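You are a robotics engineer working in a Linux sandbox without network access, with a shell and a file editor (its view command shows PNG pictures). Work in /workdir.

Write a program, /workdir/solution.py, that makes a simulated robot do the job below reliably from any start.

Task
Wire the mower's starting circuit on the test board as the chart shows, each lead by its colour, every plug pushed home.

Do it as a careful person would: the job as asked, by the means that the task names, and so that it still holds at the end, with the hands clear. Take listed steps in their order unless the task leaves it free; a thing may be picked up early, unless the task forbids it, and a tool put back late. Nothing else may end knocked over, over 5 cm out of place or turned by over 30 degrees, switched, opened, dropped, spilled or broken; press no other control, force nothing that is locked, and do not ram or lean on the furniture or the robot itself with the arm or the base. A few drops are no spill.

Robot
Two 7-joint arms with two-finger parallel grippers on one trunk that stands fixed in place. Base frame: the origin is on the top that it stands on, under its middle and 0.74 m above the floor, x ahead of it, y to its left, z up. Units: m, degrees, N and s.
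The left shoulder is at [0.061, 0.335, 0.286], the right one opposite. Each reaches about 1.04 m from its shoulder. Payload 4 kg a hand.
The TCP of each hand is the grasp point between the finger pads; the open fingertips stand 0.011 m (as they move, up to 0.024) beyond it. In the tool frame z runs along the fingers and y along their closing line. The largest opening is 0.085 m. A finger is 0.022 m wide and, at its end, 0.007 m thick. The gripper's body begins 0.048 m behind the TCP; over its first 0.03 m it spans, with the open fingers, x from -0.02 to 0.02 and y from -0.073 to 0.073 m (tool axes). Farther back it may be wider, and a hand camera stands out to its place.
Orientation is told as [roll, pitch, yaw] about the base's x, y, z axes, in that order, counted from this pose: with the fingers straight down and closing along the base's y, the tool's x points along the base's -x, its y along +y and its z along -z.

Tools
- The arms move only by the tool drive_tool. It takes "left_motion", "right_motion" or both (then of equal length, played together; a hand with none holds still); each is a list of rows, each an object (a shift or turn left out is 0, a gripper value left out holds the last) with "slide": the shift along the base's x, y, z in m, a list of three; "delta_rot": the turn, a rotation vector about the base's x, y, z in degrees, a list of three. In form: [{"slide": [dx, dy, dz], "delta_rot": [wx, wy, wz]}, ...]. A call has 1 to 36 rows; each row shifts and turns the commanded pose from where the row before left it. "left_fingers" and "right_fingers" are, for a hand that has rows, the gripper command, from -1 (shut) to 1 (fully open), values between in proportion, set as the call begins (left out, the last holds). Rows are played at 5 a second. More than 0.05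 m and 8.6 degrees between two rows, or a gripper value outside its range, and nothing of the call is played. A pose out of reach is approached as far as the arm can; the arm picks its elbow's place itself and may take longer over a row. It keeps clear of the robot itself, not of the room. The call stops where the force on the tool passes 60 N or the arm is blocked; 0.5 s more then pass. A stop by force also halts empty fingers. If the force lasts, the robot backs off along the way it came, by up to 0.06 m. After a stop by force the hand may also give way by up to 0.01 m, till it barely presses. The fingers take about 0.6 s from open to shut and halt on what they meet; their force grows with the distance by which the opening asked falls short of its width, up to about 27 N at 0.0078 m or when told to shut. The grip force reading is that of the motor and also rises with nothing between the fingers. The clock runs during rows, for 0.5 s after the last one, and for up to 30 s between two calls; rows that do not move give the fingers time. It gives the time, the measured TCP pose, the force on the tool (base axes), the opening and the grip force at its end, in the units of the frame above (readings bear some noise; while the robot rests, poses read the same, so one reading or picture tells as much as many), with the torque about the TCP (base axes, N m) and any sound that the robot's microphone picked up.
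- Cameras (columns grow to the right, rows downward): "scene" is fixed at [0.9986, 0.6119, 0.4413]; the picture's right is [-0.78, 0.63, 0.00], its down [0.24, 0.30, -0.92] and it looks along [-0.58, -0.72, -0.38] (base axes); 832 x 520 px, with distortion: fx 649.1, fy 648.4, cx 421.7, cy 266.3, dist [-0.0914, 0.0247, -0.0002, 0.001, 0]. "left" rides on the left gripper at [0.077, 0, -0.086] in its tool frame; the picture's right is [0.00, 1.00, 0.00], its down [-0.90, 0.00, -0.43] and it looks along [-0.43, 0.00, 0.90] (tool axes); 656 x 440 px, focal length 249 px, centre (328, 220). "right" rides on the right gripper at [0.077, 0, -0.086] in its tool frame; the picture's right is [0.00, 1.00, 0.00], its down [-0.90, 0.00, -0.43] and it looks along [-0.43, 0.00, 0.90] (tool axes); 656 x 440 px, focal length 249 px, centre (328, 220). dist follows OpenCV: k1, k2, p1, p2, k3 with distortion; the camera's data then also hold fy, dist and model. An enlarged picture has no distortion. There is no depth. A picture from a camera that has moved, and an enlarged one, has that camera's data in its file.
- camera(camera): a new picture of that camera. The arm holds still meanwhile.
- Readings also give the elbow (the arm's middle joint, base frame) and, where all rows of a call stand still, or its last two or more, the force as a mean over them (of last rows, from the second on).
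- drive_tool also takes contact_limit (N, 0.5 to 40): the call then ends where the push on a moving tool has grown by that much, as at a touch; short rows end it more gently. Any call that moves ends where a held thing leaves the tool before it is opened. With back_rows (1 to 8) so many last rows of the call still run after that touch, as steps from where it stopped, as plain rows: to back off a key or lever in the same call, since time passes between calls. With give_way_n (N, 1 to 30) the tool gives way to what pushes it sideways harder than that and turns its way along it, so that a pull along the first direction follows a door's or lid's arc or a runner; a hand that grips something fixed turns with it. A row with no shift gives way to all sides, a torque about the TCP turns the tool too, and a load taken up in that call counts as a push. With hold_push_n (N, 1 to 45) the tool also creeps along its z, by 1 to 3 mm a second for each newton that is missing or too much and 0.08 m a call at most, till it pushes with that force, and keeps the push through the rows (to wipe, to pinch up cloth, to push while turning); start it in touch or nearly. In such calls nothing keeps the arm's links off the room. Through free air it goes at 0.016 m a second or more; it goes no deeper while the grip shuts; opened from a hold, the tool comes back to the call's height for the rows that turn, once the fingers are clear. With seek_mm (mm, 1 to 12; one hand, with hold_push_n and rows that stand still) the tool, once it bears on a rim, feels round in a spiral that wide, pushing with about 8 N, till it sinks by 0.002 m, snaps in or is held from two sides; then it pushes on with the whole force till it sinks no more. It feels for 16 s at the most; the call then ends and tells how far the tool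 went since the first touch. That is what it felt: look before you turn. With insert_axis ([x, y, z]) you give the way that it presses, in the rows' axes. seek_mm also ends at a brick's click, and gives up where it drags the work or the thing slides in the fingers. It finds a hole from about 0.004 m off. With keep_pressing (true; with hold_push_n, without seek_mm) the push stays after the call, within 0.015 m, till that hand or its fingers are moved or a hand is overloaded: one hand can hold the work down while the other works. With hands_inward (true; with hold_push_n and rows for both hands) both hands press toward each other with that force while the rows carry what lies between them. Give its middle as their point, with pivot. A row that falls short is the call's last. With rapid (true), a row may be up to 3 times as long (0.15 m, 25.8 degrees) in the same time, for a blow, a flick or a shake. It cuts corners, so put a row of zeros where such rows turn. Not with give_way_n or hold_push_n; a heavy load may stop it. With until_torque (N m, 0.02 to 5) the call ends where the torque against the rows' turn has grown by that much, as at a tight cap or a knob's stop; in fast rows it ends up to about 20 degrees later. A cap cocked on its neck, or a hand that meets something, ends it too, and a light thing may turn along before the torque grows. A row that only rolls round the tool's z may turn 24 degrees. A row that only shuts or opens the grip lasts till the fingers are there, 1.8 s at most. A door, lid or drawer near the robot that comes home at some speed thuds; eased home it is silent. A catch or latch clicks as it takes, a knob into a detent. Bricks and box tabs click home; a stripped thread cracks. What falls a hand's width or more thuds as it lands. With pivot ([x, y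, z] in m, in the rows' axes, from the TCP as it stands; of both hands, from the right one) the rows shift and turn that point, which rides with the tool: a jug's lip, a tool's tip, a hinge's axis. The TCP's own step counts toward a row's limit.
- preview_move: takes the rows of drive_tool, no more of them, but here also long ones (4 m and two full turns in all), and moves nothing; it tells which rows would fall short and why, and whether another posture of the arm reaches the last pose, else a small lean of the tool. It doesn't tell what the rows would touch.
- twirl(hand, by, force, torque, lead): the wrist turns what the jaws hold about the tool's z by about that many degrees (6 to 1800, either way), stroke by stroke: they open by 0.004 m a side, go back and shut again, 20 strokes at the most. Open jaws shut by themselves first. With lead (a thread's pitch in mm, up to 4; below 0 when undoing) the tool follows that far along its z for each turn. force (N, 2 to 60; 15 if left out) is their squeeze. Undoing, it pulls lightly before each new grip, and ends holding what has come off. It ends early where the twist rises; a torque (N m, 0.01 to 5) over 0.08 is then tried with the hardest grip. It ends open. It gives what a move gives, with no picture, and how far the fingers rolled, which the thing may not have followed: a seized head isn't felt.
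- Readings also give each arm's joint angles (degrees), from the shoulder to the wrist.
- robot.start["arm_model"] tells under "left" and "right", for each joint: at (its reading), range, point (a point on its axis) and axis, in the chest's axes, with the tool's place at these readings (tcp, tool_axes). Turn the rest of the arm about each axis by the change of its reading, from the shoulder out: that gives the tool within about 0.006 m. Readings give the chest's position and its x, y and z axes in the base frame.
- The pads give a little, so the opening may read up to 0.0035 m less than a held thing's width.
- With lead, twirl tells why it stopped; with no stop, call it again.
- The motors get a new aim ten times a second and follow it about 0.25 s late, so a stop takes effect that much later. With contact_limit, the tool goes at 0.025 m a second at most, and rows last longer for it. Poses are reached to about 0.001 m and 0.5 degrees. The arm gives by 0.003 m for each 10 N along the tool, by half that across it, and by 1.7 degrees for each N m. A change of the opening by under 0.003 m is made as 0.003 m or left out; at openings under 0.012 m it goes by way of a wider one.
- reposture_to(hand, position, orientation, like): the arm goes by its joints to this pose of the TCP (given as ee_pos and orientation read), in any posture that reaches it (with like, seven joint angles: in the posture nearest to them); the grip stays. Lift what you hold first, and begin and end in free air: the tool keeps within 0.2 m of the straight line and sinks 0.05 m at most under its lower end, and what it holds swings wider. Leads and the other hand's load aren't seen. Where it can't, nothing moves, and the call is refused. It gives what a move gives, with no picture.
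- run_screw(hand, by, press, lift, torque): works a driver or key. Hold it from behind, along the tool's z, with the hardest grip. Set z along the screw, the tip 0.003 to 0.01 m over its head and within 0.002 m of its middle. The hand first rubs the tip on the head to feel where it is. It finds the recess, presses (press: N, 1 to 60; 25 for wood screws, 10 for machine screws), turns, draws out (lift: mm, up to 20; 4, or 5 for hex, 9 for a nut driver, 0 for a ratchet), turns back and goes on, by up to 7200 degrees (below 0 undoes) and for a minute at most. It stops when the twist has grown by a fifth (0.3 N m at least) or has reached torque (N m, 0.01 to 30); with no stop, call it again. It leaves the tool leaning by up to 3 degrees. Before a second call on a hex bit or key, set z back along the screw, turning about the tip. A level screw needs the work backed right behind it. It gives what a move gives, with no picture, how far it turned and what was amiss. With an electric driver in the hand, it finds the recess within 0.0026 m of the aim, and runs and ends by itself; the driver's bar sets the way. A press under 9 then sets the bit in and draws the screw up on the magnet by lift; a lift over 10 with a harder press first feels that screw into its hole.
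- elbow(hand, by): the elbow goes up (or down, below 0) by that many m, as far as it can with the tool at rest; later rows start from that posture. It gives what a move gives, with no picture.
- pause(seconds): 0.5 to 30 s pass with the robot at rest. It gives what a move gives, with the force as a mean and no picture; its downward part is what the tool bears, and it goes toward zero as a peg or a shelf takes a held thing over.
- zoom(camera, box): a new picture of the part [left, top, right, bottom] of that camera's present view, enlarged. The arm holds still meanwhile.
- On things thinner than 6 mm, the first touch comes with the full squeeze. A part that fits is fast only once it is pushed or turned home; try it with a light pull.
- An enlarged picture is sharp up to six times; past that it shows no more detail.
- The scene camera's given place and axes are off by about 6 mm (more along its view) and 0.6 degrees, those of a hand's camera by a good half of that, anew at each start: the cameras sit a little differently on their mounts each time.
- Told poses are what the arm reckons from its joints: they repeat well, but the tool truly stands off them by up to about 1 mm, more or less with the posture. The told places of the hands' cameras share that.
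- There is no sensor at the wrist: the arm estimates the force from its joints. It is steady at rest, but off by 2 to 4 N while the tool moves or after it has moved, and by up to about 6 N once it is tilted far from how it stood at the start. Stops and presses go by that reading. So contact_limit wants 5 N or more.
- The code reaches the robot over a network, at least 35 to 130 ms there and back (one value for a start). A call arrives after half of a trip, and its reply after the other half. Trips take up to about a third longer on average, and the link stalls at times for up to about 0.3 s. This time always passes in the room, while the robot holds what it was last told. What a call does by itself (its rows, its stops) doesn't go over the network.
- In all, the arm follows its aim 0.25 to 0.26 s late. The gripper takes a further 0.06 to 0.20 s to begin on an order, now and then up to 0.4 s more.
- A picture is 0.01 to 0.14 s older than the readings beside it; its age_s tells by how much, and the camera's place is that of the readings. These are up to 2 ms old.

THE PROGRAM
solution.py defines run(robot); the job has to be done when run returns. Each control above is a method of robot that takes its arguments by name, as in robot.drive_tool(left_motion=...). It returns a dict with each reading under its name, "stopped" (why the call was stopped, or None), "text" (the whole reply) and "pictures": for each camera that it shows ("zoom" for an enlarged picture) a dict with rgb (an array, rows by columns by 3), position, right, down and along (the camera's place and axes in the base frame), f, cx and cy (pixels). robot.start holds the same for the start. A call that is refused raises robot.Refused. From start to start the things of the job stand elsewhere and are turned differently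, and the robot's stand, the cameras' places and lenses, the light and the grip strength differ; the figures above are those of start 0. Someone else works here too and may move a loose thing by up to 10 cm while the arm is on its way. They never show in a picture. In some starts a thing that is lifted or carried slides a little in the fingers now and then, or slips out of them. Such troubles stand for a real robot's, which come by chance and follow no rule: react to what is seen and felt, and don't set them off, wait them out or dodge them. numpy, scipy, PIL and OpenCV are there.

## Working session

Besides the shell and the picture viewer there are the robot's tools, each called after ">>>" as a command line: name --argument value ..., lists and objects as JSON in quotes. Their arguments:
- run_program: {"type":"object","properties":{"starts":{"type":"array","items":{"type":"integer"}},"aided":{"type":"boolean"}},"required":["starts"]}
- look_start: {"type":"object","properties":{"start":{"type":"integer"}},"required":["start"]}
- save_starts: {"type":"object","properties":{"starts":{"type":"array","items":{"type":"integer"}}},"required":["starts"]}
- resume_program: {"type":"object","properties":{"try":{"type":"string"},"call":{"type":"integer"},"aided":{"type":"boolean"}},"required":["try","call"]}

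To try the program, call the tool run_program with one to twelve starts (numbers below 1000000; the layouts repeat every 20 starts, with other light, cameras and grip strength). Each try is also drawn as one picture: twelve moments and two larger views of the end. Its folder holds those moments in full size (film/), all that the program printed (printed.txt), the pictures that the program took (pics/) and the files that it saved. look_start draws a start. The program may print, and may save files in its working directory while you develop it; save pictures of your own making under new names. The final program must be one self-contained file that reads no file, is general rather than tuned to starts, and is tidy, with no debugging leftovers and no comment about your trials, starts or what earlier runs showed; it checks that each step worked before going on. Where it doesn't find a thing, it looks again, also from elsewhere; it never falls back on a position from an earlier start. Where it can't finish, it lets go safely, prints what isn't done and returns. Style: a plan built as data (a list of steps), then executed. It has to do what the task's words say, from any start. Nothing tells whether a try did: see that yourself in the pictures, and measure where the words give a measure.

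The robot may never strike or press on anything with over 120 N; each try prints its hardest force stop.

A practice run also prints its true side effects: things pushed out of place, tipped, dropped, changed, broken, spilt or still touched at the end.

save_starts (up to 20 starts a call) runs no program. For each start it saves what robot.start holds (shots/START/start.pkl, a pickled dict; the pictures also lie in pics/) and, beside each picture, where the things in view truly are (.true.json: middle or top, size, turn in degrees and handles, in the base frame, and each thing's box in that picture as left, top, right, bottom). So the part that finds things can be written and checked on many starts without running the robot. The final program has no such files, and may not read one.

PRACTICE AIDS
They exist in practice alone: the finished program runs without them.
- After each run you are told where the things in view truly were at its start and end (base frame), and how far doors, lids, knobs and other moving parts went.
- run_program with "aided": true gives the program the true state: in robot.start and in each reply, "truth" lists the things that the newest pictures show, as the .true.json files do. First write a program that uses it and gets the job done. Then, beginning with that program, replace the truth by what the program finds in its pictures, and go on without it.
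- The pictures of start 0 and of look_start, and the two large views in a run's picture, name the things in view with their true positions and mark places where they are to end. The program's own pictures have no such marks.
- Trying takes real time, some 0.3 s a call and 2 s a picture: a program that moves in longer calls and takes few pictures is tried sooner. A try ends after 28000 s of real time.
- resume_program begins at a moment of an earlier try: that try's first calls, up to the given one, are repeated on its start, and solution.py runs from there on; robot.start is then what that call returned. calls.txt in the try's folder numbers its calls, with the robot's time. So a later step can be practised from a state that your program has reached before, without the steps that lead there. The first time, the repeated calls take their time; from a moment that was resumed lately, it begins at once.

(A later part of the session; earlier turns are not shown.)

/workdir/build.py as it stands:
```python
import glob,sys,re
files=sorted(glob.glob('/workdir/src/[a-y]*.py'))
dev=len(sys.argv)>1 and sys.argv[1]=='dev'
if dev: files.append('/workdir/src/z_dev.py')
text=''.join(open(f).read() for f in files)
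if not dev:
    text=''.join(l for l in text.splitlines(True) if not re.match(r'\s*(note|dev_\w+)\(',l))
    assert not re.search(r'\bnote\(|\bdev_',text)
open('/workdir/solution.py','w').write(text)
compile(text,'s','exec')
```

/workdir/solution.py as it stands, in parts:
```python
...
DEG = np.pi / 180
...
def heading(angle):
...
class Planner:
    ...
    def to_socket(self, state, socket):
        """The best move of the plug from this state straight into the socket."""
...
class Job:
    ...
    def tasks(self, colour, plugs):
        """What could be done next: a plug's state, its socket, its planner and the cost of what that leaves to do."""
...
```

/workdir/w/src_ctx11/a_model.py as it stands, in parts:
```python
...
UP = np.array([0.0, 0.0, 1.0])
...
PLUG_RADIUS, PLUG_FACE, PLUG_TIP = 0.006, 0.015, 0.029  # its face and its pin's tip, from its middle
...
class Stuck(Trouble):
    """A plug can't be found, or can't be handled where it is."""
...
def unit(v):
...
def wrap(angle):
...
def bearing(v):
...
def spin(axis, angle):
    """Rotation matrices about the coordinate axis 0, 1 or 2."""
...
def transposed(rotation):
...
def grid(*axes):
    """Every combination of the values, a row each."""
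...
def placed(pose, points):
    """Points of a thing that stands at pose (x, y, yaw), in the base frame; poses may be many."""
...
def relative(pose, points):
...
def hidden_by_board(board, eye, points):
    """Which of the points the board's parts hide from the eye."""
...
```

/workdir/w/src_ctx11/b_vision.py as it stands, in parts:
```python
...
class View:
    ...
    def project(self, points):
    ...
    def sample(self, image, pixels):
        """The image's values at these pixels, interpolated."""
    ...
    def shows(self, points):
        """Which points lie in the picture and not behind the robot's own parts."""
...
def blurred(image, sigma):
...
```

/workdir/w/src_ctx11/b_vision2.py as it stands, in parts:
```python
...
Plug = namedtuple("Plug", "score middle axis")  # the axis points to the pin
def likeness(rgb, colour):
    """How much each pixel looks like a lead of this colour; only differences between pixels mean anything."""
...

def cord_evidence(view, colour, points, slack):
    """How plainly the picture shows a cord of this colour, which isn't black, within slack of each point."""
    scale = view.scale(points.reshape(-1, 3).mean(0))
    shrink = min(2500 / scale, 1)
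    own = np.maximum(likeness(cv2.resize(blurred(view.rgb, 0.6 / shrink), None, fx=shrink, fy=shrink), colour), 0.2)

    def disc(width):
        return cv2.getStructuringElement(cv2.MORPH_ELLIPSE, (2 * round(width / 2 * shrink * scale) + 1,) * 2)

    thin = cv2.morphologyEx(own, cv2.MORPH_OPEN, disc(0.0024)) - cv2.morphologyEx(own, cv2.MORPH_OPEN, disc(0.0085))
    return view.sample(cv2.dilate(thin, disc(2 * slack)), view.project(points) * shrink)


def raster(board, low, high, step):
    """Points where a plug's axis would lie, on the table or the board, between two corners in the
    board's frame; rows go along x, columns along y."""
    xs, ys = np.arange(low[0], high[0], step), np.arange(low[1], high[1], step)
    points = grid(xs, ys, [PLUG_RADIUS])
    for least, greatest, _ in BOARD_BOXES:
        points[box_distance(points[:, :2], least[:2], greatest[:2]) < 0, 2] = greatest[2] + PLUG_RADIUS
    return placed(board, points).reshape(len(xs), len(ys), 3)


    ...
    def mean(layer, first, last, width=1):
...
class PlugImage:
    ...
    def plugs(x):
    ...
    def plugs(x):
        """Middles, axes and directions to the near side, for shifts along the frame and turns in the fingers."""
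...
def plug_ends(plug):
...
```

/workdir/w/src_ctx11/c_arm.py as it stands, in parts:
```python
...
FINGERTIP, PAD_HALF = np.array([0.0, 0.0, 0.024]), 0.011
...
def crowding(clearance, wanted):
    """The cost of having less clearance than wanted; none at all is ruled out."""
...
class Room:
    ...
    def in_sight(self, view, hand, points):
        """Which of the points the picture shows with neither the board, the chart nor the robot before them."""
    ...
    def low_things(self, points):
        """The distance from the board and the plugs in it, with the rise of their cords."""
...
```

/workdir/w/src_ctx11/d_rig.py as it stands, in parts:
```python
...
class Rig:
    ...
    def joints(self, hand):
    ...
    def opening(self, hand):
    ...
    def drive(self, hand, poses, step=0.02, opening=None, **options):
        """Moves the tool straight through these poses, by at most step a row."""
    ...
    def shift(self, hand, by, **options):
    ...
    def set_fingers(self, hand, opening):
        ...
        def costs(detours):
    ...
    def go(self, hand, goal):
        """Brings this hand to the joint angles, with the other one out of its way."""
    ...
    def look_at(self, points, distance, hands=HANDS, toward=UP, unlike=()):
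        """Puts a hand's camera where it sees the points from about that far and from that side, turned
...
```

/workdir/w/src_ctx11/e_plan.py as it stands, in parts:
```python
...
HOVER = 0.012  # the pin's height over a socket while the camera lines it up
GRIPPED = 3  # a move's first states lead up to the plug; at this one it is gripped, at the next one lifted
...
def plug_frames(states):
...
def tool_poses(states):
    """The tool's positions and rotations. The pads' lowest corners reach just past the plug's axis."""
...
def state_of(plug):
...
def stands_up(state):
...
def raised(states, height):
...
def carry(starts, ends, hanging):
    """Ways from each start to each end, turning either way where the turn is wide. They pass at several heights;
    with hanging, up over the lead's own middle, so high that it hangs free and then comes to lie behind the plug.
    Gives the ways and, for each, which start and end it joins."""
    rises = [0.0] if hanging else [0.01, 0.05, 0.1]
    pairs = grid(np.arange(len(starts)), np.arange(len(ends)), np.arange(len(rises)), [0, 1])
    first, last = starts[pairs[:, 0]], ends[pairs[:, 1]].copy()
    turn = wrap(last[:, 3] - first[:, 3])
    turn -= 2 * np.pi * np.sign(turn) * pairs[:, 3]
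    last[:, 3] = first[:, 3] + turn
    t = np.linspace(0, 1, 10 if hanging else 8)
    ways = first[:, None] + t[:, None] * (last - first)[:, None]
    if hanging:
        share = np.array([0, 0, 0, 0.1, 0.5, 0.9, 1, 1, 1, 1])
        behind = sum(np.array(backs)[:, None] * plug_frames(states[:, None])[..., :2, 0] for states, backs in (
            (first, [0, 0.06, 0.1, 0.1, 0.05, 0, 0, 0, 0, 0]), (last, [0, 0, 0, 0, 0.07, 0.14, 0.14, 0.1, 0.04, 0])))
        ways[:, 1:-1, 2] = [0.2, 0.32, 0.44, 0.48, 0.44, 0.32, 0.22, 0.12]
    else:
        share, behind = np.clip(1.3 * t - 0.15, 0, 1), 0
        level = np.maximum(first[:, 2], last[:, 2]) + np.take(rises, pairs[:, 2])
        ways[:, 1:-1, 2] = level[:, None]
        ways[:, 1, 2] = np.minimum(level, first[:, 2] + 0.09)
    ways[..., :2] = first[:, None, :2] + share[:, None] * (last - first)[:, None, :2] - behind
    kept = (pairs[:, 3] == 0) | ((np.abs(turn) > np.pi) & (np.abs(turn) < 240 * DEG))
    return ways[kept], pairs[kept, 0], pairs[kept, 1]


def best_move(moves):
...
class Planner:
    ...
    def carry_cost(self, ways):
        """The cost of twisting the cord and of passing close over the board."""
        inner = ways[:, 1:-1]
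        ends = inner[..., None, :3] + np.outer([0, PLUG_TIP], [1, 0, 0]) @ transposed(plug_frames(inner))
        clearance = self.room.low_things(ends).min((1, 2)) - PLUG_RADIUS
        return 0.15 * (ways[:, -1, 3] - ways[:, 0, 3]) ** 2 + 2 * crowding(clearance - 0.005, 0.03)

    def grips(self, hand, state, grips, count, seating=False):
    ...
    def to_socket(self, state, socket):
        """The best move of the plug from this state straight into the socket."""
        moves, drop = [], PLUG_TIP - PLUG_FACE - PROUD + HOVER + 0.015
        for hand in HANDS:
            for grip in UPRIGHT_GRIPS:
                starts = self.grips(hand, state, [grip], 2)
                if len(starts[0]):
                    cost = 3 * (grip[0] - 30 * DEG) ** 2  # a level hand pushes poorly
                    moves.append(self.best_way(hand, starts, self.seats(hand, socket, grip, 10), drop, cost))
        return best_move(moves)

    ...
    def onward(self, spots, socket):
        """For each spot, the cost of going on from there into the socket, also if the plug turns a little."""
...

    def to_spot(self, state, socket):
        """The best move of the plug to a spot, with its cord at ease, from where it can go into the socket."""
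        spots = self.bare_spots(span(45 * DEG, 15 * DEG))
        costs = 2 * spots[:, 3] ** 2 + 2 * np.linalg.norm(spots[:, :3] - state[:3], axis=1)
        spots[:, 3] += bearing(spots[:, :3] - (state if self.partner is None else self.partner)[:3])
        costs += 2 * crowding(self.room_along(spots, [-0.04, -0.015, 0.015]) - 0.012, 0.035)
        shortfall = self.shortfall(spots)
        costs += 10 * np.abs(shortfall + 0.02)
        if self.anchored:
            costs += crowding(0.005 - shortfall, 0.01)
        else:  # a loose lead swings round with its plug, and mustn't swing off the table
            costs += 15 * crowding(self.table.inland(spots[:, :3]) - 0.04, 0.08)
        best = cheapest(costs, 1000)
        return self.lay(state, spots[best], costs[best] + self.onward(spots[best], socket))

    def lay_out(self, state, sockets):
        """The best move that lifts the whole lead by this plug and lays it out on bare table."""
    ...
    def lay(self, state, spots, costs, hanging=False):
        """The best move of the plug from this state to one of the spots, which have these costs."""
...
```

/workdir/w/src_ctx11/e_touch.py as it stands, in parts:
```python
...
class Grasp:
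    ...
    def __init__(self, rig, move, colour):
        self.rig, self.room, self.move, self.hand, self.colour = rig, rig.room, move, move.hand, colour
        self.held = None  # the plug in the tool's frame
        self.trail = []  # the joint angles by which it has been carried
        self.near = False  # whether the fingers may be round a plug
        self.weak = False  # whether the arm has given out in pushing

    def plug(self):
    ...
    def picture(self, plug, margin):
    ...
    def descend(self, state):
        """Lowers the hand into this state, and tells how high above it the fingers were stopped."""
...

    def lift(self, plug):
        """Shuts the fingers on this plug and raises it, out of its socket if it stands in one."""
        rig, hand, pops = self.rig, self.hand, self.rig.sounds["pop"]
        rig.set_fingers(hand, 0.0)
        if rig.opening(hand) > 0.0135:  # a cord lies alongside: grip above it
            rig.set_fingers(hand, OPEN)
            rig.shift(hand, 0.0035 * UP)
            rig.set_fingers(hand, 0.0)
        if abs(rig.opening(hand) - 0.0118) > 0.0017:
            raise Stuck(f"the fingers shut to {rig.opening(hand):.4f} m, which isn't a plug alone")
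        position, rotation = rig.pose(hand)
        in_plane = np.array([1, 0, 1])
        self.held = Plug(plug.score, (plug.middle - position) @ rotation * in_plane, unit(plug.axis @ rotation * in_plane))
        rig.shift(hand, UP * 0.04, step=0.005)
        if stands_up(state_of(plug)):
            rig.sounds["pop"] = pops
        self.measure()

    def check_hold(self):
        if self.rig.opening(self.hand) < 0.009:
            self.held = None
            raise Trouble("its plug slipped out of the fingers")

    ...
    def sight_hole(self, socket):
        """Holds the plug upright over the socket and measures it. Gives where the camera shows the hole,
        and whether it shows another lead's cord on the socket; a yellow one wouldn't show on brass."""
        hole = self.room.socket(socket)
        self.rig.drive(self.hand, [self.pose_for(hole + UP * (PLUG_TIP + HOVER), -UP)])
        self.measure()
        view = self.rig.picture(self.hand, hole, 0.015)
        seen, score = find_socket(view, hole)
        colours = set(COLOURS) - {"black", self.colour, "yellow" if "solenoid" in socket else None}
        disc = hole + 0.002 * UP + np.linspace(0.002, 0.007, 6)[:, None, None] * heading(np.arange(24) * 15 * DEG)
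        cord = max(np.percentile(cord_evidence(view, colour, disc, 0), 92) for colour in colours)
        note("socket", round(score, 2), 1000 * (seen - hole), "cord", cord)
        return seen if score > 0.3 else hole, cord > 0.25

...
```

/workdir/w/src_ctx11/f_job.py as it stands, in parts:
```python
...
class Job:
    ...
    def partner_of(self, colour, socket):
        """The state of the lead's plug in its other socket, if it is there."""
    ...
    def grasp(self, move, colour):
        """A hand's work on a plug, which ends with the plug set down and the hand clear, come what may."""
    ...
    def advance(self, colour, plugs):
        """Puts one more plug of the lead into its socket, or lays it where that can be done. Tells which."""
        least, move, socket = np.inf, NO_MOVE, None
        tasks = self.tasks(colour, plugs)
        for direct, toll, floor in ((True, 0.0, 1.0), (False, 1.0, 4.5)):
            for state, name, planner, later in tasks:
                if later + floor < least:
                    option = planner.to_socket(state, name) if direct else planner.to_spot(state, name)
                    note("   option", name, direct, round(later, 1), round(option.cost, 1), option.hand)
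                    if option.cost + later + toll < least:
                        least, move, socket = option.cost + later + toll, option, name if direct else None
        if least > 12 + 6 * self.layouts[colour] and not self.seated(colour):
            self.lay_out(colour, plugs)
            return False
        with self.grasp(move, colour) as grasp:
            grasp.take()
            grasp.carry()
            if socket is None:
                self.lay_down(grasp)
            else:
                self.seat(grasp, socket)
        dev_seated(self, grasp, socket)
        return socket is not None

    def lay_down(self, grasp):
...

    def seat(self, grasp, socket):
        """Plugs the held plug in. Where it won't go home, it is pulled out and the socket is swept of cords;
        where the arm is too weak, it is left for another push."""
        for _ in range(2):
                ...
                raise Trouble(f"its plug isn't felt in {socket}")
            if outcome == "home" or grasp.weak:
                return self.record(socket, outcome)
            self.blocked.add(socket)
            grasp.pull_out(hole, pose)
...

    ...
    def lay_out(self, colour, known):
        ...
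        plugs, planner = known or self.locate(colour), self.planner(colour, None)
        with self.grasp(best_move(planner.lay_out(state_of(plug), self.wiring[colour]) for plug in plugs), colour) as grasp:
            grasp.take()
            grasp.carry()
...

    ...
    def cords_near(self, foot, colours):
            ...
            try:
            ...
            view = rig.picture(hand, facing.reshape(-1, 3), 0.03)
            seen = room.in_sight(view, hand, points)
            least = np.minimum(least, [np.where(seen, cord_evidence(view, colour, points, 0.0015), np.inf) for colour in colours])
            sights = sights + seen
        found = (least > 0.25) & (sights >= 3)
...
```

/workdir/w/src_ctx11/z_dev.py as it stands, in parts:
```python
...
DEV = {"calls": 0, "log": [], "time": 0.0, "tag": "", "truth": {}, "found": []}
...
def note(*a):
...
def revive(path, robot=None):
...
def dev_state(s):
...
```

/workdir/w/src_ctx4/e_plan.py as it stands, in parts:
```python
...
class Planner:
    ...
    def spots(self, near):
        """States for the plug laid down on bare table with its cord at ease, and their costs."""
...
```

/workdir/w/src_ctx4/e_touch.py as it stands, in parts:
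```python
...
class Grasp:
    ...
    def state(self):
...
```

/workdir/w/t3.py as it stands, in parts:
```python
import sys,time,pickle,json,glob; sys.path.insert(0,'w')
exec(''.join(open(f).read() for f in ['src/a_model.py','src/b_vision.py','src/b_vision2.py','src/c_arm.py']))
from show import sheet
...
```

```bash
cd /workdir; python3 - <<'EOF'
import re
def sub(path, old, new):
    s=open(path).read(); assert s.count(old)==1,(path,old,s.count(old)); open(path,'w').write(s.replace(old,new))

# vision
s=open('src/b_vision2.py').read()
a=s.index('def cord_evidence'); b=s.index('def raster(')
s=s[:a]+'''def cord_gauge(view, colour, place, slack):
    """A function that tells how plainly the picture shows a cord of this colour within slack of points near the place."""
    scale = view.scale(place)
    shrink = min(2500 / scale, 1)
    own = likeness(cv2.resize(blurred(view.rgb, 0.6 / shrink), None, fx=shrink, fy=shrink), colour)
    own = own if colour == "black" else np.maximum(own, 0.2)

    def disc(width):
        return cv2.getStructuringElement(cv2.MORPH_ELLIPSE, (2 * round(width / 2 * shrink * scale) + 1,) * 2)

    thin = cv2.morphologyEx(own, cv2.MORPH_OPEN, disc(0.0024)) - cv2.morphologyEx(own, cv2.MORPH_OPEN, disc(0.0085))
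    thin = cv2.dilate(thin, disc(2 * slack))
    return lambda points: view.sample(thin, view.project(points) * shrink)


def trace_cord(views, colour, plug, board):
    """Follows the cord behind this plug. Gives its pieces that the pictures show plainly, each as if it were a plug."""
    gauges, random = [cord_gauge(view, colour, plug.middle, 0.0005) for view in views], np.random.default_rng(0)

    def support(points):
        return np.array([np.where(view.shows(points) & ~hidden_by_board(board, view.eye, points), np.tanh(gauge(points) / 0.25), 0.3)
                         for view, gauge in zip(views, gauges)])

    paths, scores = plug.middle - np.outer([0.016, 0.021], plug.axis)[None], np.zeros(1)
    for _ in range(22):
        paths, scores = (np.repeat(rows, 6000 // len(rows), 0) for rows in (paths, scores))
        bends = 0.2 * random.normal(size=(len(paths), 3))
        points = paths[:, -1] + 0.005 * unit(unit(paths[:, -1] - paths[:, -2]) + bends)
        scores = scores + np.log(0.1 + support(points)).sum(0) - 4 * (bends ** 2).sum(1) - 10 * (points[:, 2] < 0.001)
        best = np.argsort(-scores)[:300]
        paths, scores = np.concatenate([paths, points[:, None]], 1)[best], scores[best]
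    path, shown = paths[0], np.sort(support(paths[0]), 0)
    plain = (shown[0] > 0.2) & (shown[-2] > 0.5)
    dev_trace(views, path, shown)
    return [Plug(1, path[i], unit(path[i - 2] - path[i + 2])) for i in range(5, len(path) - 2, 3) if plain[i - 2:i + 3].mean() > 0.7]


'''+s[b:]
open('src/b_vision2.py','w').write(s)
sub('src/e_touch.py','cord_evidence(view, colour, disc, 0)','cord_gauge(view, colour, hole, 0)(disc)')
sub('src/f_job.py','''            seen = room.in_sight(view, hand, points)
            least = np.minimum(least, [np.where(seen, cord_evidence(view, colour, points, 0.0015), np.inf) for colour in colours])
''','''            seen, gauges = room.in_sight(view, hand, points), [cord_gauge(view, colour, points.mean(0), 0.0015) for colour in colours]
            least = np.minimum(least, [np.where(seen, gauge(points), np.inf) for gauge in gauges])
''')

# planner
sub('src/e_plan.py','rises = [0.0] if hanging else [0.01, 0.05, 0.1]','rises = [0.0] if hanging else [0.01, 0.04, 0.1]')
sub('src/e_plan.py','''        ways[:, 1, 2] = np.minimum(level, first[:, 2] + 0.09)
''','''        ways[:, 1, 2] = np.minimum(level, first[:, 2] + 0.09)
        ways[:, -2, 2] = np.where(last[:, 2] > first[:, 2], (level + last[:, 2]) / 2, level)
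''')
sub('src/e_plan.py','''        """The cost of twisting the cord and of passing close over the board."""
        inner = ways[:, 1:-1]
        ends = inner[..., None, :3] + np.outer([0, PLUG_TIP], [1, 0, 0]) @ transposed(plug_frames(inner))
        clearance = self.room.low_things(ends).min((1, 2)) - PLUG_RADIUS
        return 0.15 * (ways[:, -1, 3] - ways[:, 0, 3]) ** 2 + 2 * crowding(clearance - 0.005, 0.03)
''','''        """The cost of twisting the cord, of passing close over the board and of dragging a loose plug up to it."""
        inner, last = ways[:, 1:-1], ways[:, -1]
        ends = inner[..., None, :3] + np.outer([0, PLUG_TIP], [1, 0, 0]) @ transposed(plug_frames(inner))
        clearance = (self.room.low_things(ends) - [PLUG_RADIUS, 0.002]).min((1, 2))
        lifted = (ways[..., 2].max(1) - last[:, 2]) * (stands_up(last.T) & (not self.anchored))
        return 0.15 * (last[:, 3] - ways[:, 0, 3]) ** 2 + 2 * crowding(clearance - 0.005, 0.03 if self.anchored else 0.02) + 20 * lifted
''')
sub('src/e_plan.py','PROUD + HOVER + 0.015\n','PROUD + HOVER + 0.015 * self.anchored\n')
sub('src/e_plan.py','''    def to_spot(self, state, socket):
        """The best move of the plug to a spot, with its cord at ease, from where it can go into the socket."""
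''','''    def to_spot(self, state, socket, handles=()):
        """The best move of the plug to a spot, with its cord at ease, from where it can go into the socket.
        Handles are states of pieces of its cord; if there are any, it is towed by one of them."""
''')
sub('src/e_plan.py','''        return self.lay(state, spots[best], costs[best] + self.onward(spots[best], socket))
''','''        spots, costs = spots[best], costs[best] + self.onward(spots[best], socket)
        if not handles:
            return self.lay(state, spots, costs)
        moves, turns = [], plug_frames(spots) @ plug_frames(state).T
        for handle in handles:
            ends = spots + np.c_[turns @ (handle - state)[:3], np.tile((handle - state)[3:], (len(spots), 1))]
            moves.append(self.lay(handle, ends, costs + wrap(spots[:, 3] - state[3]) ** 2 + 20 * np.linalg.norm((handle - state)[:3])))
        return best_move(moves)
''')

# grasp
sub('src/e_touch.py','''        self.trail = []  # the joint''','''        self.least = 0.009  # the least opening of fingers that still hold it
        self.trail = []  # the joint''')
sub('src/e_touch.py','''        if self.rig.opening(self.hand) < 0.009:
''','''        if self.rig.opening(self.hand) < self.least:
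''')
sub('src/e_touch.py','''    def lift(self, plug):
''','''    def take_cord(self):
        """Goes to the cord behind the plug, grips it and lifts it."""
        rig, hand, states = self.rig, self.hand, self.move.states
        rig.go(hand, self.move.joints[0])
        self.near = True
        rig.drive(hand, [tool_poses(state) for state in states[1:GRIPPED]], contact_limit=12)
        if self.descend(states[GRIPPED]) > 0.005:
            raise Stuck("there is no room for the fingers beside its cord")
        rig.set_fingers(hand, 0.0)
        note("   cord", rig.opening(hand))
        self.held, self.least = Plug(0, FINGERTIP, UP), 0.0
        rig.shift(hand, UP * 0.04, step=0.005)
        self.trail = [rig.joints(hand)]

    def lift(self, plug):
''')

# job
sub('src/f_job.py','''            self.lay_out(colour, plugs)
            return False
        with self.grasp(move, colour) as grasp:
''','''            self.lay_out(colour, plugs)
            return False
        if move.hand is None:
            self.tow(colour, plugs[0])
            return False
        with self.grasp(move, colour) as grasp:
''')
sub('src/f_job.py','''    def seat(self, grasp, socket):
''','''    def tow(self, colour, plug):
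        """Takes a plug that can't be gripped by the cord behind it, and lays it where it can."""
        rig, room, views = self.rig, self.room, []
        outward = bearing(plug.middle - placed(room.board, np.clip(relative(room.board, plug.middle), -0.08, 0.08)))
        stretch = plug.middle - 0.05 * plug.axis + grid([-0.04, 0.04], [-0.04, 0.04], [0.07])
        for side, slant in np.radians([(0, 10), (60, 45), (-60, 45)]):
            hand = rig.look_at(np.r_[stretch, plug_ends(plug)], 0.25, toward=spin(2, outward + side) @ spin(1, slant) @ UP)
            views.append(rig.picture(hand, np.r_[stretch, plug_ends(plug)], 0.04))
        pieces = [piece for piece in trace_cord(views, colour, plug, room.board) if piece.middle[2] > 0.01]
        handles = [raised(state_of(piece), -0.004) for piece in pieces if not stands_up(state_of(piece))]
        note("handles", [dev_state(handle) for handle in handles])
        if not handles:
            raise Stuck("neither its plug nor its cord can be gripped")
        socket = next(name for name in self.wiring[colour] if name not in room.plugged)
        planner = self.planner(colour, self.partner_of(colour, socket))
        with self.grasp(planner.to_spot(state_of(plug), socket, handles), colour) as grasp:
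            grasp.take_cord()
            grasp.carry()
            self.lay_down(grasp)

    def seat(self, grasp, socket):
''')
sub('src/f_job.py','''            if outcome == "home" or grasp.weak:
                return''','''            if outcome == "home" or grasp.weak:
                self.blocked.discard(socket)
                return''')
sub('src/f_job.py','''        with self.grasp(best_move(planner.lay_out(state_of(plug), self.wiring[colour]) for plug in plugs), colour) as grasp:
''','''        move = best_move(planner.lay_out(state_of(plug), self.wiring[colour]) for plug in plugs)
        if move.hand is None:
            return self.tow(colour, plugs[self.layouts[colour] % len(plugs)])
        with self.grasp(move, colour) as grasp:
''')
open('src/z_dev.py','a').write('''

def dev_trace(views, path, shown):
    tiles = []
    for view in views:
        image = np.ascontiguousarray(view.rgb.clip(0, 255).astype(np.uint8)[..., ::-1])
        for pixel in view.project(path):
            cv2.circle(image, tuple(int(c) for c in pixel), 2, (0, 255, 0), -1)
        tiles.append(image)
    cv2.imwrite(f"trace_{DEV['calls']}.png", np.hstack(tiles))
    note("trace", np.round(shown, 1).tolist(), "z", np.round(1000 * path[:, 2]).tolist())
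''')
EOF
python3 build.py dev; cat w/util.py | head -40; grep -n "option\|\] move\|found" runs/033_start435/notes.txt | sed -n 20,60p | cut -c1-170
```

```text
import numpy as np, pickle, cv2, json
from scipy.spatial.transform import Rotation as Rot
from PIL import Image
def loadpic(path):
    d=json.load(open(path.replace('.png','.json')))
    d={k:(np.array(v) if isinstance(v,list) else v) for k,v in d.items()}
    d['rgb']=np.array(Image.open(path).convert('RGB')); return d
def Rm(c): return np.array([c['right'],c['down'],c['along']])
def proj(c,P):
    q=(np.atleast_2d(P)-c['position'])@Rm(c).T
    x=q[:,0]/q[:,2]; y=q[:,1]/q[:,2]
    if 'dist' in c:
        k1,k2,p1,p2,k3=c['dist']; r2=x*x+y*y; s=1+k1*r2+k2*r2**2+k3*r2**3
        x,y=x*s+2*p1*x*y+p2*(r2+2*x*x), y*s+p1*(r2+2*y*y)+2*p2*x*y
    return np.c_[x*c['f']+c['cx'],y*c.get('fy',c['f'])+c['cy']]
def ray(c,u,v):
    d=np.array([(u-c['cx'])/c['f'],(v-c['cy'])/c.get('fy',c['f']),1])@Rm(c); return d/np.linalg.norm(d)
def tri(obs):
    A=np.zeros((3,3));b=np.zeros(3)
    for c,u,v in obs:
        d=ray(c,u,v); M=np.eye(3)-np.outer(d,d); A+=M; b+=M@c['position']
    P=np.linalg.solve(A,b)
    return P,[np.round(proj(c,P)[0]-[u,v],1) for c,u,v in obs]
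def onz(c,u,v,z):
    d=ray(c,u,v); return c['position']+d*(z-c['position'][2])/d[2]
105:[193 t351]    option battery + True 1.5 inf None
106:[193 t351]    option battery + True 14.4 0.8 right
107:[193 t351]    option battery + False 1.5 4.2 right
108:[193 t351] move right 4.2 [0.223, -0.635, 0.006, -7.0, -3.0, -20.0, 180.0, 0.0] [0.273, -0.66, 0.006, 26.0, 0.0, -20.0, 180.0, 0.0]
114:[219 t399]    found red TRUE 0.85 0.88 0.7 [0.059, -0.26, 0.006] 4 1.5
115:[220 t399]    found red TRUE 0.75 0.75 0.73 [0.047, -0.297, 0.006] 10 1.5
116:[221 t399]    found red FALSE 0.56 0.52 0.29 [0.038, -0.302, 0.006] 0 11.4
117:[221 t399]    option battery + True 0.4 0.9 right
118:[221 t399] move right 0.9 [0.272, -0.66, 0.006, 4.0, 1.0, 23.0, 180.0, 0.0] [0.161, -0.502, 0.12, 30.0, 90.0, 23.0, 180.0, 0.0]
140:[260 t464]    found red TRUE 0.78 0.78 0.73 [0.052, -0.294, 0.006] 8 1.8
141:[261 t464]    found red TRUE 0.55 0.57 0.73 [0.052, -0.294, 0.006] 8 1.8
142:[261 t464]    option solenoid IN True 0 1.4 right
143:[261 t464] move right 1.4 [0.265, -0.693, 0.006, 8.0, -3.0, 41.0, 0.0, 0.0] [0.156, -0.301, 0.094, -0.0, 90.0, 41.0, 0.0, 0.0]
168:[304 t545]    found blue TRUE 0.83 0.87 0.67 [0.137, 0.257, 0.006] 38 1.5
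169:[305 t545]    found blue TRUE 0.82 0.87 0.67 [0.106, 0.296, 0.006] 33 1.7
170:[306 t545]    found blue FALSE 0.55 0.52 0.24 [-0.004, 0.217, 0.006] -159 141.3
171:[306 t545]    option solenoid OUT True 3.6 2 left
172:[306 t545] move left 2 [0.349, -0.142, 0.006, 38.0, 1.0, 15.0, 180.0, 0.0] [0.156, -0.255, 0.094, 45.0, 90.0, 15.0, 180.0, 0.0]
193:[358 t629]    found blue TRUE 0.84 0.87 0.7 [-0.028, 0.219, 0.006] 30 3.1
194:[358 t629]    option motor + True 0 inf None
195:[358 t629]    option motor + False 0 inf None
196:[358 t629] TROUBLE no way was found to handle its plug
197:[362 t640]    found blue TRUE 0.74 0.79 0.62 [-0.03, 0.22, 0.006] 24 3.5
198:[362 t640]    option motor + True 0 inf None
199:[362 t640]    option motor + False 0 inf None
200:[362 t640] TROUBLE no way was found to handle its plug
201:[362 t640] move left 2.1 [0.156, -0.255, 0.087, 60.0, 90.0, 15.0, 180.0, 0.0] [0.312, -0.099, 0.006, 0.0, 0.0, 15.0, 180.0, 0.0]
204:[389 t708]    found blue TRUE 0.76 0.81 0.66 [0.101, 0.3, 0.006] 4 1.7
205:[390 t708]    found blue TRUE 0.7 0.72 0.69 [0.074, 0.276, 0.006] -84 0.3
206:[390 t708]    option solenoid OUT True 3.6 2.2 left
207:[390 t708]    option solenoid OUT True 4.6 2.8 right
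208:[390 t708] move left 2.2 [0.313, -0.099, 0.006, 4.0, 3.0, 37.0, 180.0, 0.0] [0.156, -0.255, 0.094, -0.0, 90.0, 37.0, 180.0, 0.0]
229:[438 t793]    found blue TRUE 0.81 0.88 0.63 [0.074, 0.221, 0.006] 14 4.1
230:[438 t793]    option motor + True 0 inf None
231:[438 t793]    option motor + False 0 inf None
232:[438 t793] TROUBLE no way was found to handle its plug
233:[443 t805]    found blue TRUE 0.78 0.81 0.53 [0.073, 0.225, 0.006] 3 3.4
234:[443 t805]    option motor + True 0 inf None
235:[443 t805]    option motor + False 0 inf None
236:[443 t805] TROUBLE no way was found to handle its plug
237:[443 t805] move left 1.9 [0.156, -0.255, 0.087, 60.0, 90.0, 15.0, 180.0, 0.0] [0.312, -0.039, 0.006, 15.0, 0.0, 15.0, 180.0, 0.0]
```

```bash
cd /workdir; cat > w/t46.py <<'EOF'
import sys,time,os
os.chdir('/workdir/w')
exec(open('/workdir/solution.py').read())
note=lambda *a:None
_,job=revive('/workdir/runs/033_start435/state_300.pkl'); room=job.room
P=lambda p,y: Plug(1,placed(room.board,p),heading(np.array(y*DEG)))
plugs=[P([0.137, 0.257, 0.006],38),P([0.106, 0.296, 0.006],33)]
for st,name,pl,later in job.tasks('blue',plugs):
    t=time.time(); m=pl.to_socket(st,name); print(name,round(later,1),m.cost,m.hand,time.time()-t)
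    if m.hand: print([dev_state(s)[:5] for s in m.states[-5:]],dev_state(m.states[-1]))
_,job=revive('/workdir/runs/033_start435/state_362.pkl'); room=job.room
plug=P([-0.03, 0.22, 0.006],24)
pl=job.planner('blue',job.partner_of('blue','motor +'))
hs=[raised(state_of(Plug(1,plug.middle-d*plug.axis+UP*z,unit(plug.axis-UP*s))),-0.004) for d,z,s in ((0.045,0.01,0.5),(0.057,0.02,0.9),(0.066,0.032,1.5))]
for h in hs:
    t=time.time(); m=pl.to_spot(state_of(plug),'motor +',[h]); print(m.cost,m.hand,time.time()-t)
    if m.hand: print(dev_state(m.states[GRIPPED]),dev_state(m.states[-1]))
EOF
python3 w/t46.py
```

```text
solenoid OUT 3.6 2.523229511238057 left 0.43389296531677246
[[0.235, -0.209, 0.123, 42.0, 51.0], [0.199, -0.23, 0.123, 43.0, 64.0], [0.163, -0.251, 0.118, 44.0, 77.0], [0.156, -0.255, 0.113, 45.0, 90.0], [0.156, -0.255, 0.094, 45.0, 90.0]] [0.156, -0.255, 0.094, 45.0, 90.0, 15.0, 180.0, 0.0]
motor + 7.6 4.002406907237166 right 0.1667923927307129
[[0.3, -0.264, 0.133, -9.0, 51.0], [0.284, -0.302, 0.133, -21.0, 64.0], [0.269, -0.34, 0.113, -33.0, 77.0], [0.266, -0.348, 0.093, -45.0, 90.0], [0.266, -0.348, 0.074, -45.0, 90.0]] [0.266, -0.348, 0.074, -45.0, 90.0, 15.0, 180.0, 0.0]
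motor + 7.6 3.7626679701262855 right 0.2267909049987793
[[0.287, -0.248, 0.133, -15.0, 51.0], [0.277, -0.294, 0.133, -25.0, 64.0], [0.268, -0.339, 0.113, -35.0, 77.0], [0.266, -0.348, 0.093, -45.0, 90.0], [0.266, -0.348, 0.074, -45.0, 90.0]] [0.266, -0.348, 0.074, -45.0, 90.0, 15.0, 180.0, 0.0]
solenoid OUT 12.8 1.9945495612510313 left 0.6496336460113525
[[0.222, -0.193, 0.123, 74.0, 51.0], [0.192, -0.221, 0.123, 84.0, 64.0], [0.162, -0.249, 0.118, 95.0, 77.0], [0.156, -0.255, 0.113, 105.0, 90.0], [0.156, -0.255, 0.094, 105.0, 90.0]] [0.156, -0.255, 0.094, 105.0, 90.0, 37.0, 180.0, 0.0]
inf None 1.800872802734375
6.189268169989572 right 1.9630951881408691
[0.13, -0.203, 0.022, 38.0, 42.0, 0.0, 0.0, 0.0] [0.252, -0.16, 0.022, 45.0, 42.0, 0.0, 0.0, 0.0]
5.578122281543534 left 2.3479998111724854
[0.122, -0.207, 0.034, 38.0, 56.0, 15.0, 180.0, 0.0] [0.237, -0.136, 0.034, 34.0, 56.0, 15.0, 180.0, 0.0]
```

```bash
cd /workdir; echo /workdir/runs/033_start435/state_576.pkl > resume.txt; sed -i 's/^DEV_LIMIT = .*/DEV_LIMIT = 3/' src/z_dev.py; python3 build.py dev
```

```text
(no output)
```

>>> resume_program --try "033_start435" --call 576 --aided true

```text
start 435: the program ran to its end; ended at 1533 s after 275 calls; force stops 0; side effects: none; picture: runs/039_start435/film.png
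truly, at the start (base frame, m): red lead middle [0.105, -0.66, 0.003]; red plug middle [0.228, -0.682, 0.006], turned 91.0 degrees; red plug middle [0.227, -0.634, 0.006], turned 91.0 degrees; blue lead middle [0.242, -0.158, 0.003]; blue plug middle [0.35, -0.14, 0.006], turned 128.0 degrees; blue plug middle [0.321, -0.103, 0.006], turned 128.0 degrees; black lead middle [0.259, -0.737, 0.003]; black plug middle [0.377, -0.695, 0.006], turned 120.0 degrees; black plug middle [0.352, -0.654, 0.006], turned 120.0 degrees; yellow lead middle [0.179, -0.007, 0.003]; yellow plug middle [0.3, -0.004, 0.006], turned 103.0 degrees; yellow plug middle [0.289, 0.043, 0.006], turned 103.0 degrees; rusty rewind spring middle [0.332, 0.19, 0.006], turned 90.0 degrees
truly, at the end (base frame, m): red lead middle [0.178, -0.406, 0.183]; red plug middle [0.156, -0.3, 0.083], turned 42.0 degrees; red plug middle [0.161, -0.501, 0.109], turned -89.0 degrees; blue lead middle [0.204, -0.34, 0.127]; blue plug middle [0.266, -0.347, 0.063], turned -137.0 degrees; blue plug middle [0.156, -0.254, 0.083], turned -119.0 degrees; black lead middle [0.219, -0.52, 0.112]; black plug middle [0.266, -0.393, 0.063], turned 31.0 degrees; black plug middle [0.161, -0.569, 0.109], turned 116.0 degrees; yellow lead middle [0.214, -0.417, 0.156]; yellow plug middle [0.156, -0.346, 0.083], turned 74.0 degrees; yellow plug middle [0.266, -0.488, 0.063], turned -161.0 degrees
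All four leads are wired as the chart shows.
plugged 8 doubted {} failures [0, 0, 6, 0]
```

```bash
cd /workdir; w/sum.sh runs/039_start435; grep -n -E "trace|handles|   cord|found blue|option" runs/039_start435/notes.txt | cut -c1-420 | head -30; ls runs/039_start435/trace*
```

```text
== wire the blue lead | 593 ! neither its plug nor its cord can be gripped
 615 l 6 (15,180,0) lay [0.295, -0.137] 149
 648 r 3.2 (30,180,0) dir -45 p7.0 in(T,7.2,0) P22s n8.0 | 683 motor + [0 1 0]
== wire the black lead
 690 r 1.8 (30,180,0) dir 30 p3.1 P10- in(T,6.2,1) P22- n7.2 P32s n8.0 | 742 battery - [-0  1  0]
 748 r 0.8 (23,180,0) dir 15 p4.9 P10- in(T,9.5,0) P22s n9.6 | 788 motor - [0 1 0]
 798 r 0.3 (60,0,0) dir 370
2:[580 t1078]    found blue TRUE 0.82 0.82 0.71 [0.008, 0.216, 0.006] -4 1.3
3:[580 t1078]    option motor + True 0 inf None
4:[580 t1078]    option motor + False 0 inf None
5:[593 t1100] trace [[0.800000011920929, 1.0, 1.0, 1.0, 1.0, 1.0, 0.6000000238418579, 0.30000001192092896, 0.30000001192092896, 0.30000001192092896, 0.30000001192092896, 0.30000001192092896, 0.30000001192092896, 0.30000001192092896, 0.30000001192092896, 0.30000001192092896, 0.30000001192092896, 0.30000001192092896, 0.30000001192092896, 0.30000001192092896, 0.30000001192092896, 0.30000001192092896, 0.30000001192092896
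6:[593 t1100] handles []
8:[601 t1115]    found blue TRUE 0.72 0.69 0.5 [0.01, 0.217, 0.006] -6 1.6
9:[602 t1115]    found blue FALSE 0.63 0.62 0.37 [-0.01, 0.142, 0.018] 168 78.3
10:[603 t1115]    found blue FALSE 0.52 0.55 0.37 [-0.016, 0.161, 0.018] -74 66.6
11:[603 t1115]    option motor + True 0 inf None
12:[603 t1115]    option motor + False 0 inf None
13:[615 t1144] trace [[0.800000011920929, 1.0, 1.0, 1.0, 1.0, 1.0, 1.0, 0.8999999761581421, 1.0, 1.0, 1.0, 1.0, 1.0, 1.0, 1.0, 1.0, 1.0, 1.0, 1.0, 1.0, 0.4000000059604645, 0.30000001192092896, 0.8999999761581421, 1.0], [0.800000011920929, 1.0, 1.0, 1.0, 1.0, 1.0, 1.0, 1.0, 1.0, 1.0, 1.0, 1.0, 1.0, 1.0, 1.0, 1.0, 1.0, 1.0, 1.0, 1.0, 1.0, 1.0, 1.0, 1.0], [0.800000011920929, 1.0, 1.0, 1.0, 1.0, 1.0, 1.0, 1.0, 1.0, 1.0, 
14:[615 t1144] handles [[0.18, -0.193, 0.012, 106.0, 39.0, 0.0, 0.0, 0.0], [0.186, -0.203, 0.021, 114.0, 35.0, 0.0, 0.0, 0.0], [0.19, -0.215, 0.028, 109.0, 28.0, 0.0, 0.0, 0.0], [0.195, -0.228, 0.035, 111.0, 20.0, 0.0, 0.0, 0.0], [0.2, -0.242, 0.039, 109.0, 23.0, 0.0, 0.0, 0.0]]
17:[627 t1176]    cord 0.0032
18:[648 t1216]    found blue TRUE 0.79 0.81 0.61 [0.108, 0.246, 0.006] -15 2.3
19:[648 t1216]    option motor + True 0 3.2 right
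44:[690 t1284]    option battery - True 0.3 1.8 right
45:[690 t1284]    option battery - True 0.7 1.8 right
81:[748 t1377]    option motor - True 0 0.8 right
runs/039_start435/trace_593.png
runs/039_start435/trace_615.png
```

```bash
cd /workdir; python3 -c "
import cv2,numpy as np
a,b=[cv2.imread(f'runs/039_start435/trace_{n}.png') for n in (593,615)]
print(a.shape); cv2.imwrite('w/a.png',np.vstack([a,b]))"; sed -i 's/note("trace", np.round(shown, 1).tolist()/note("trace", np.round(10 * shown).astype(int).tolist()/' src/z_dev.py
```

```text
(440, 1968, 3)
```

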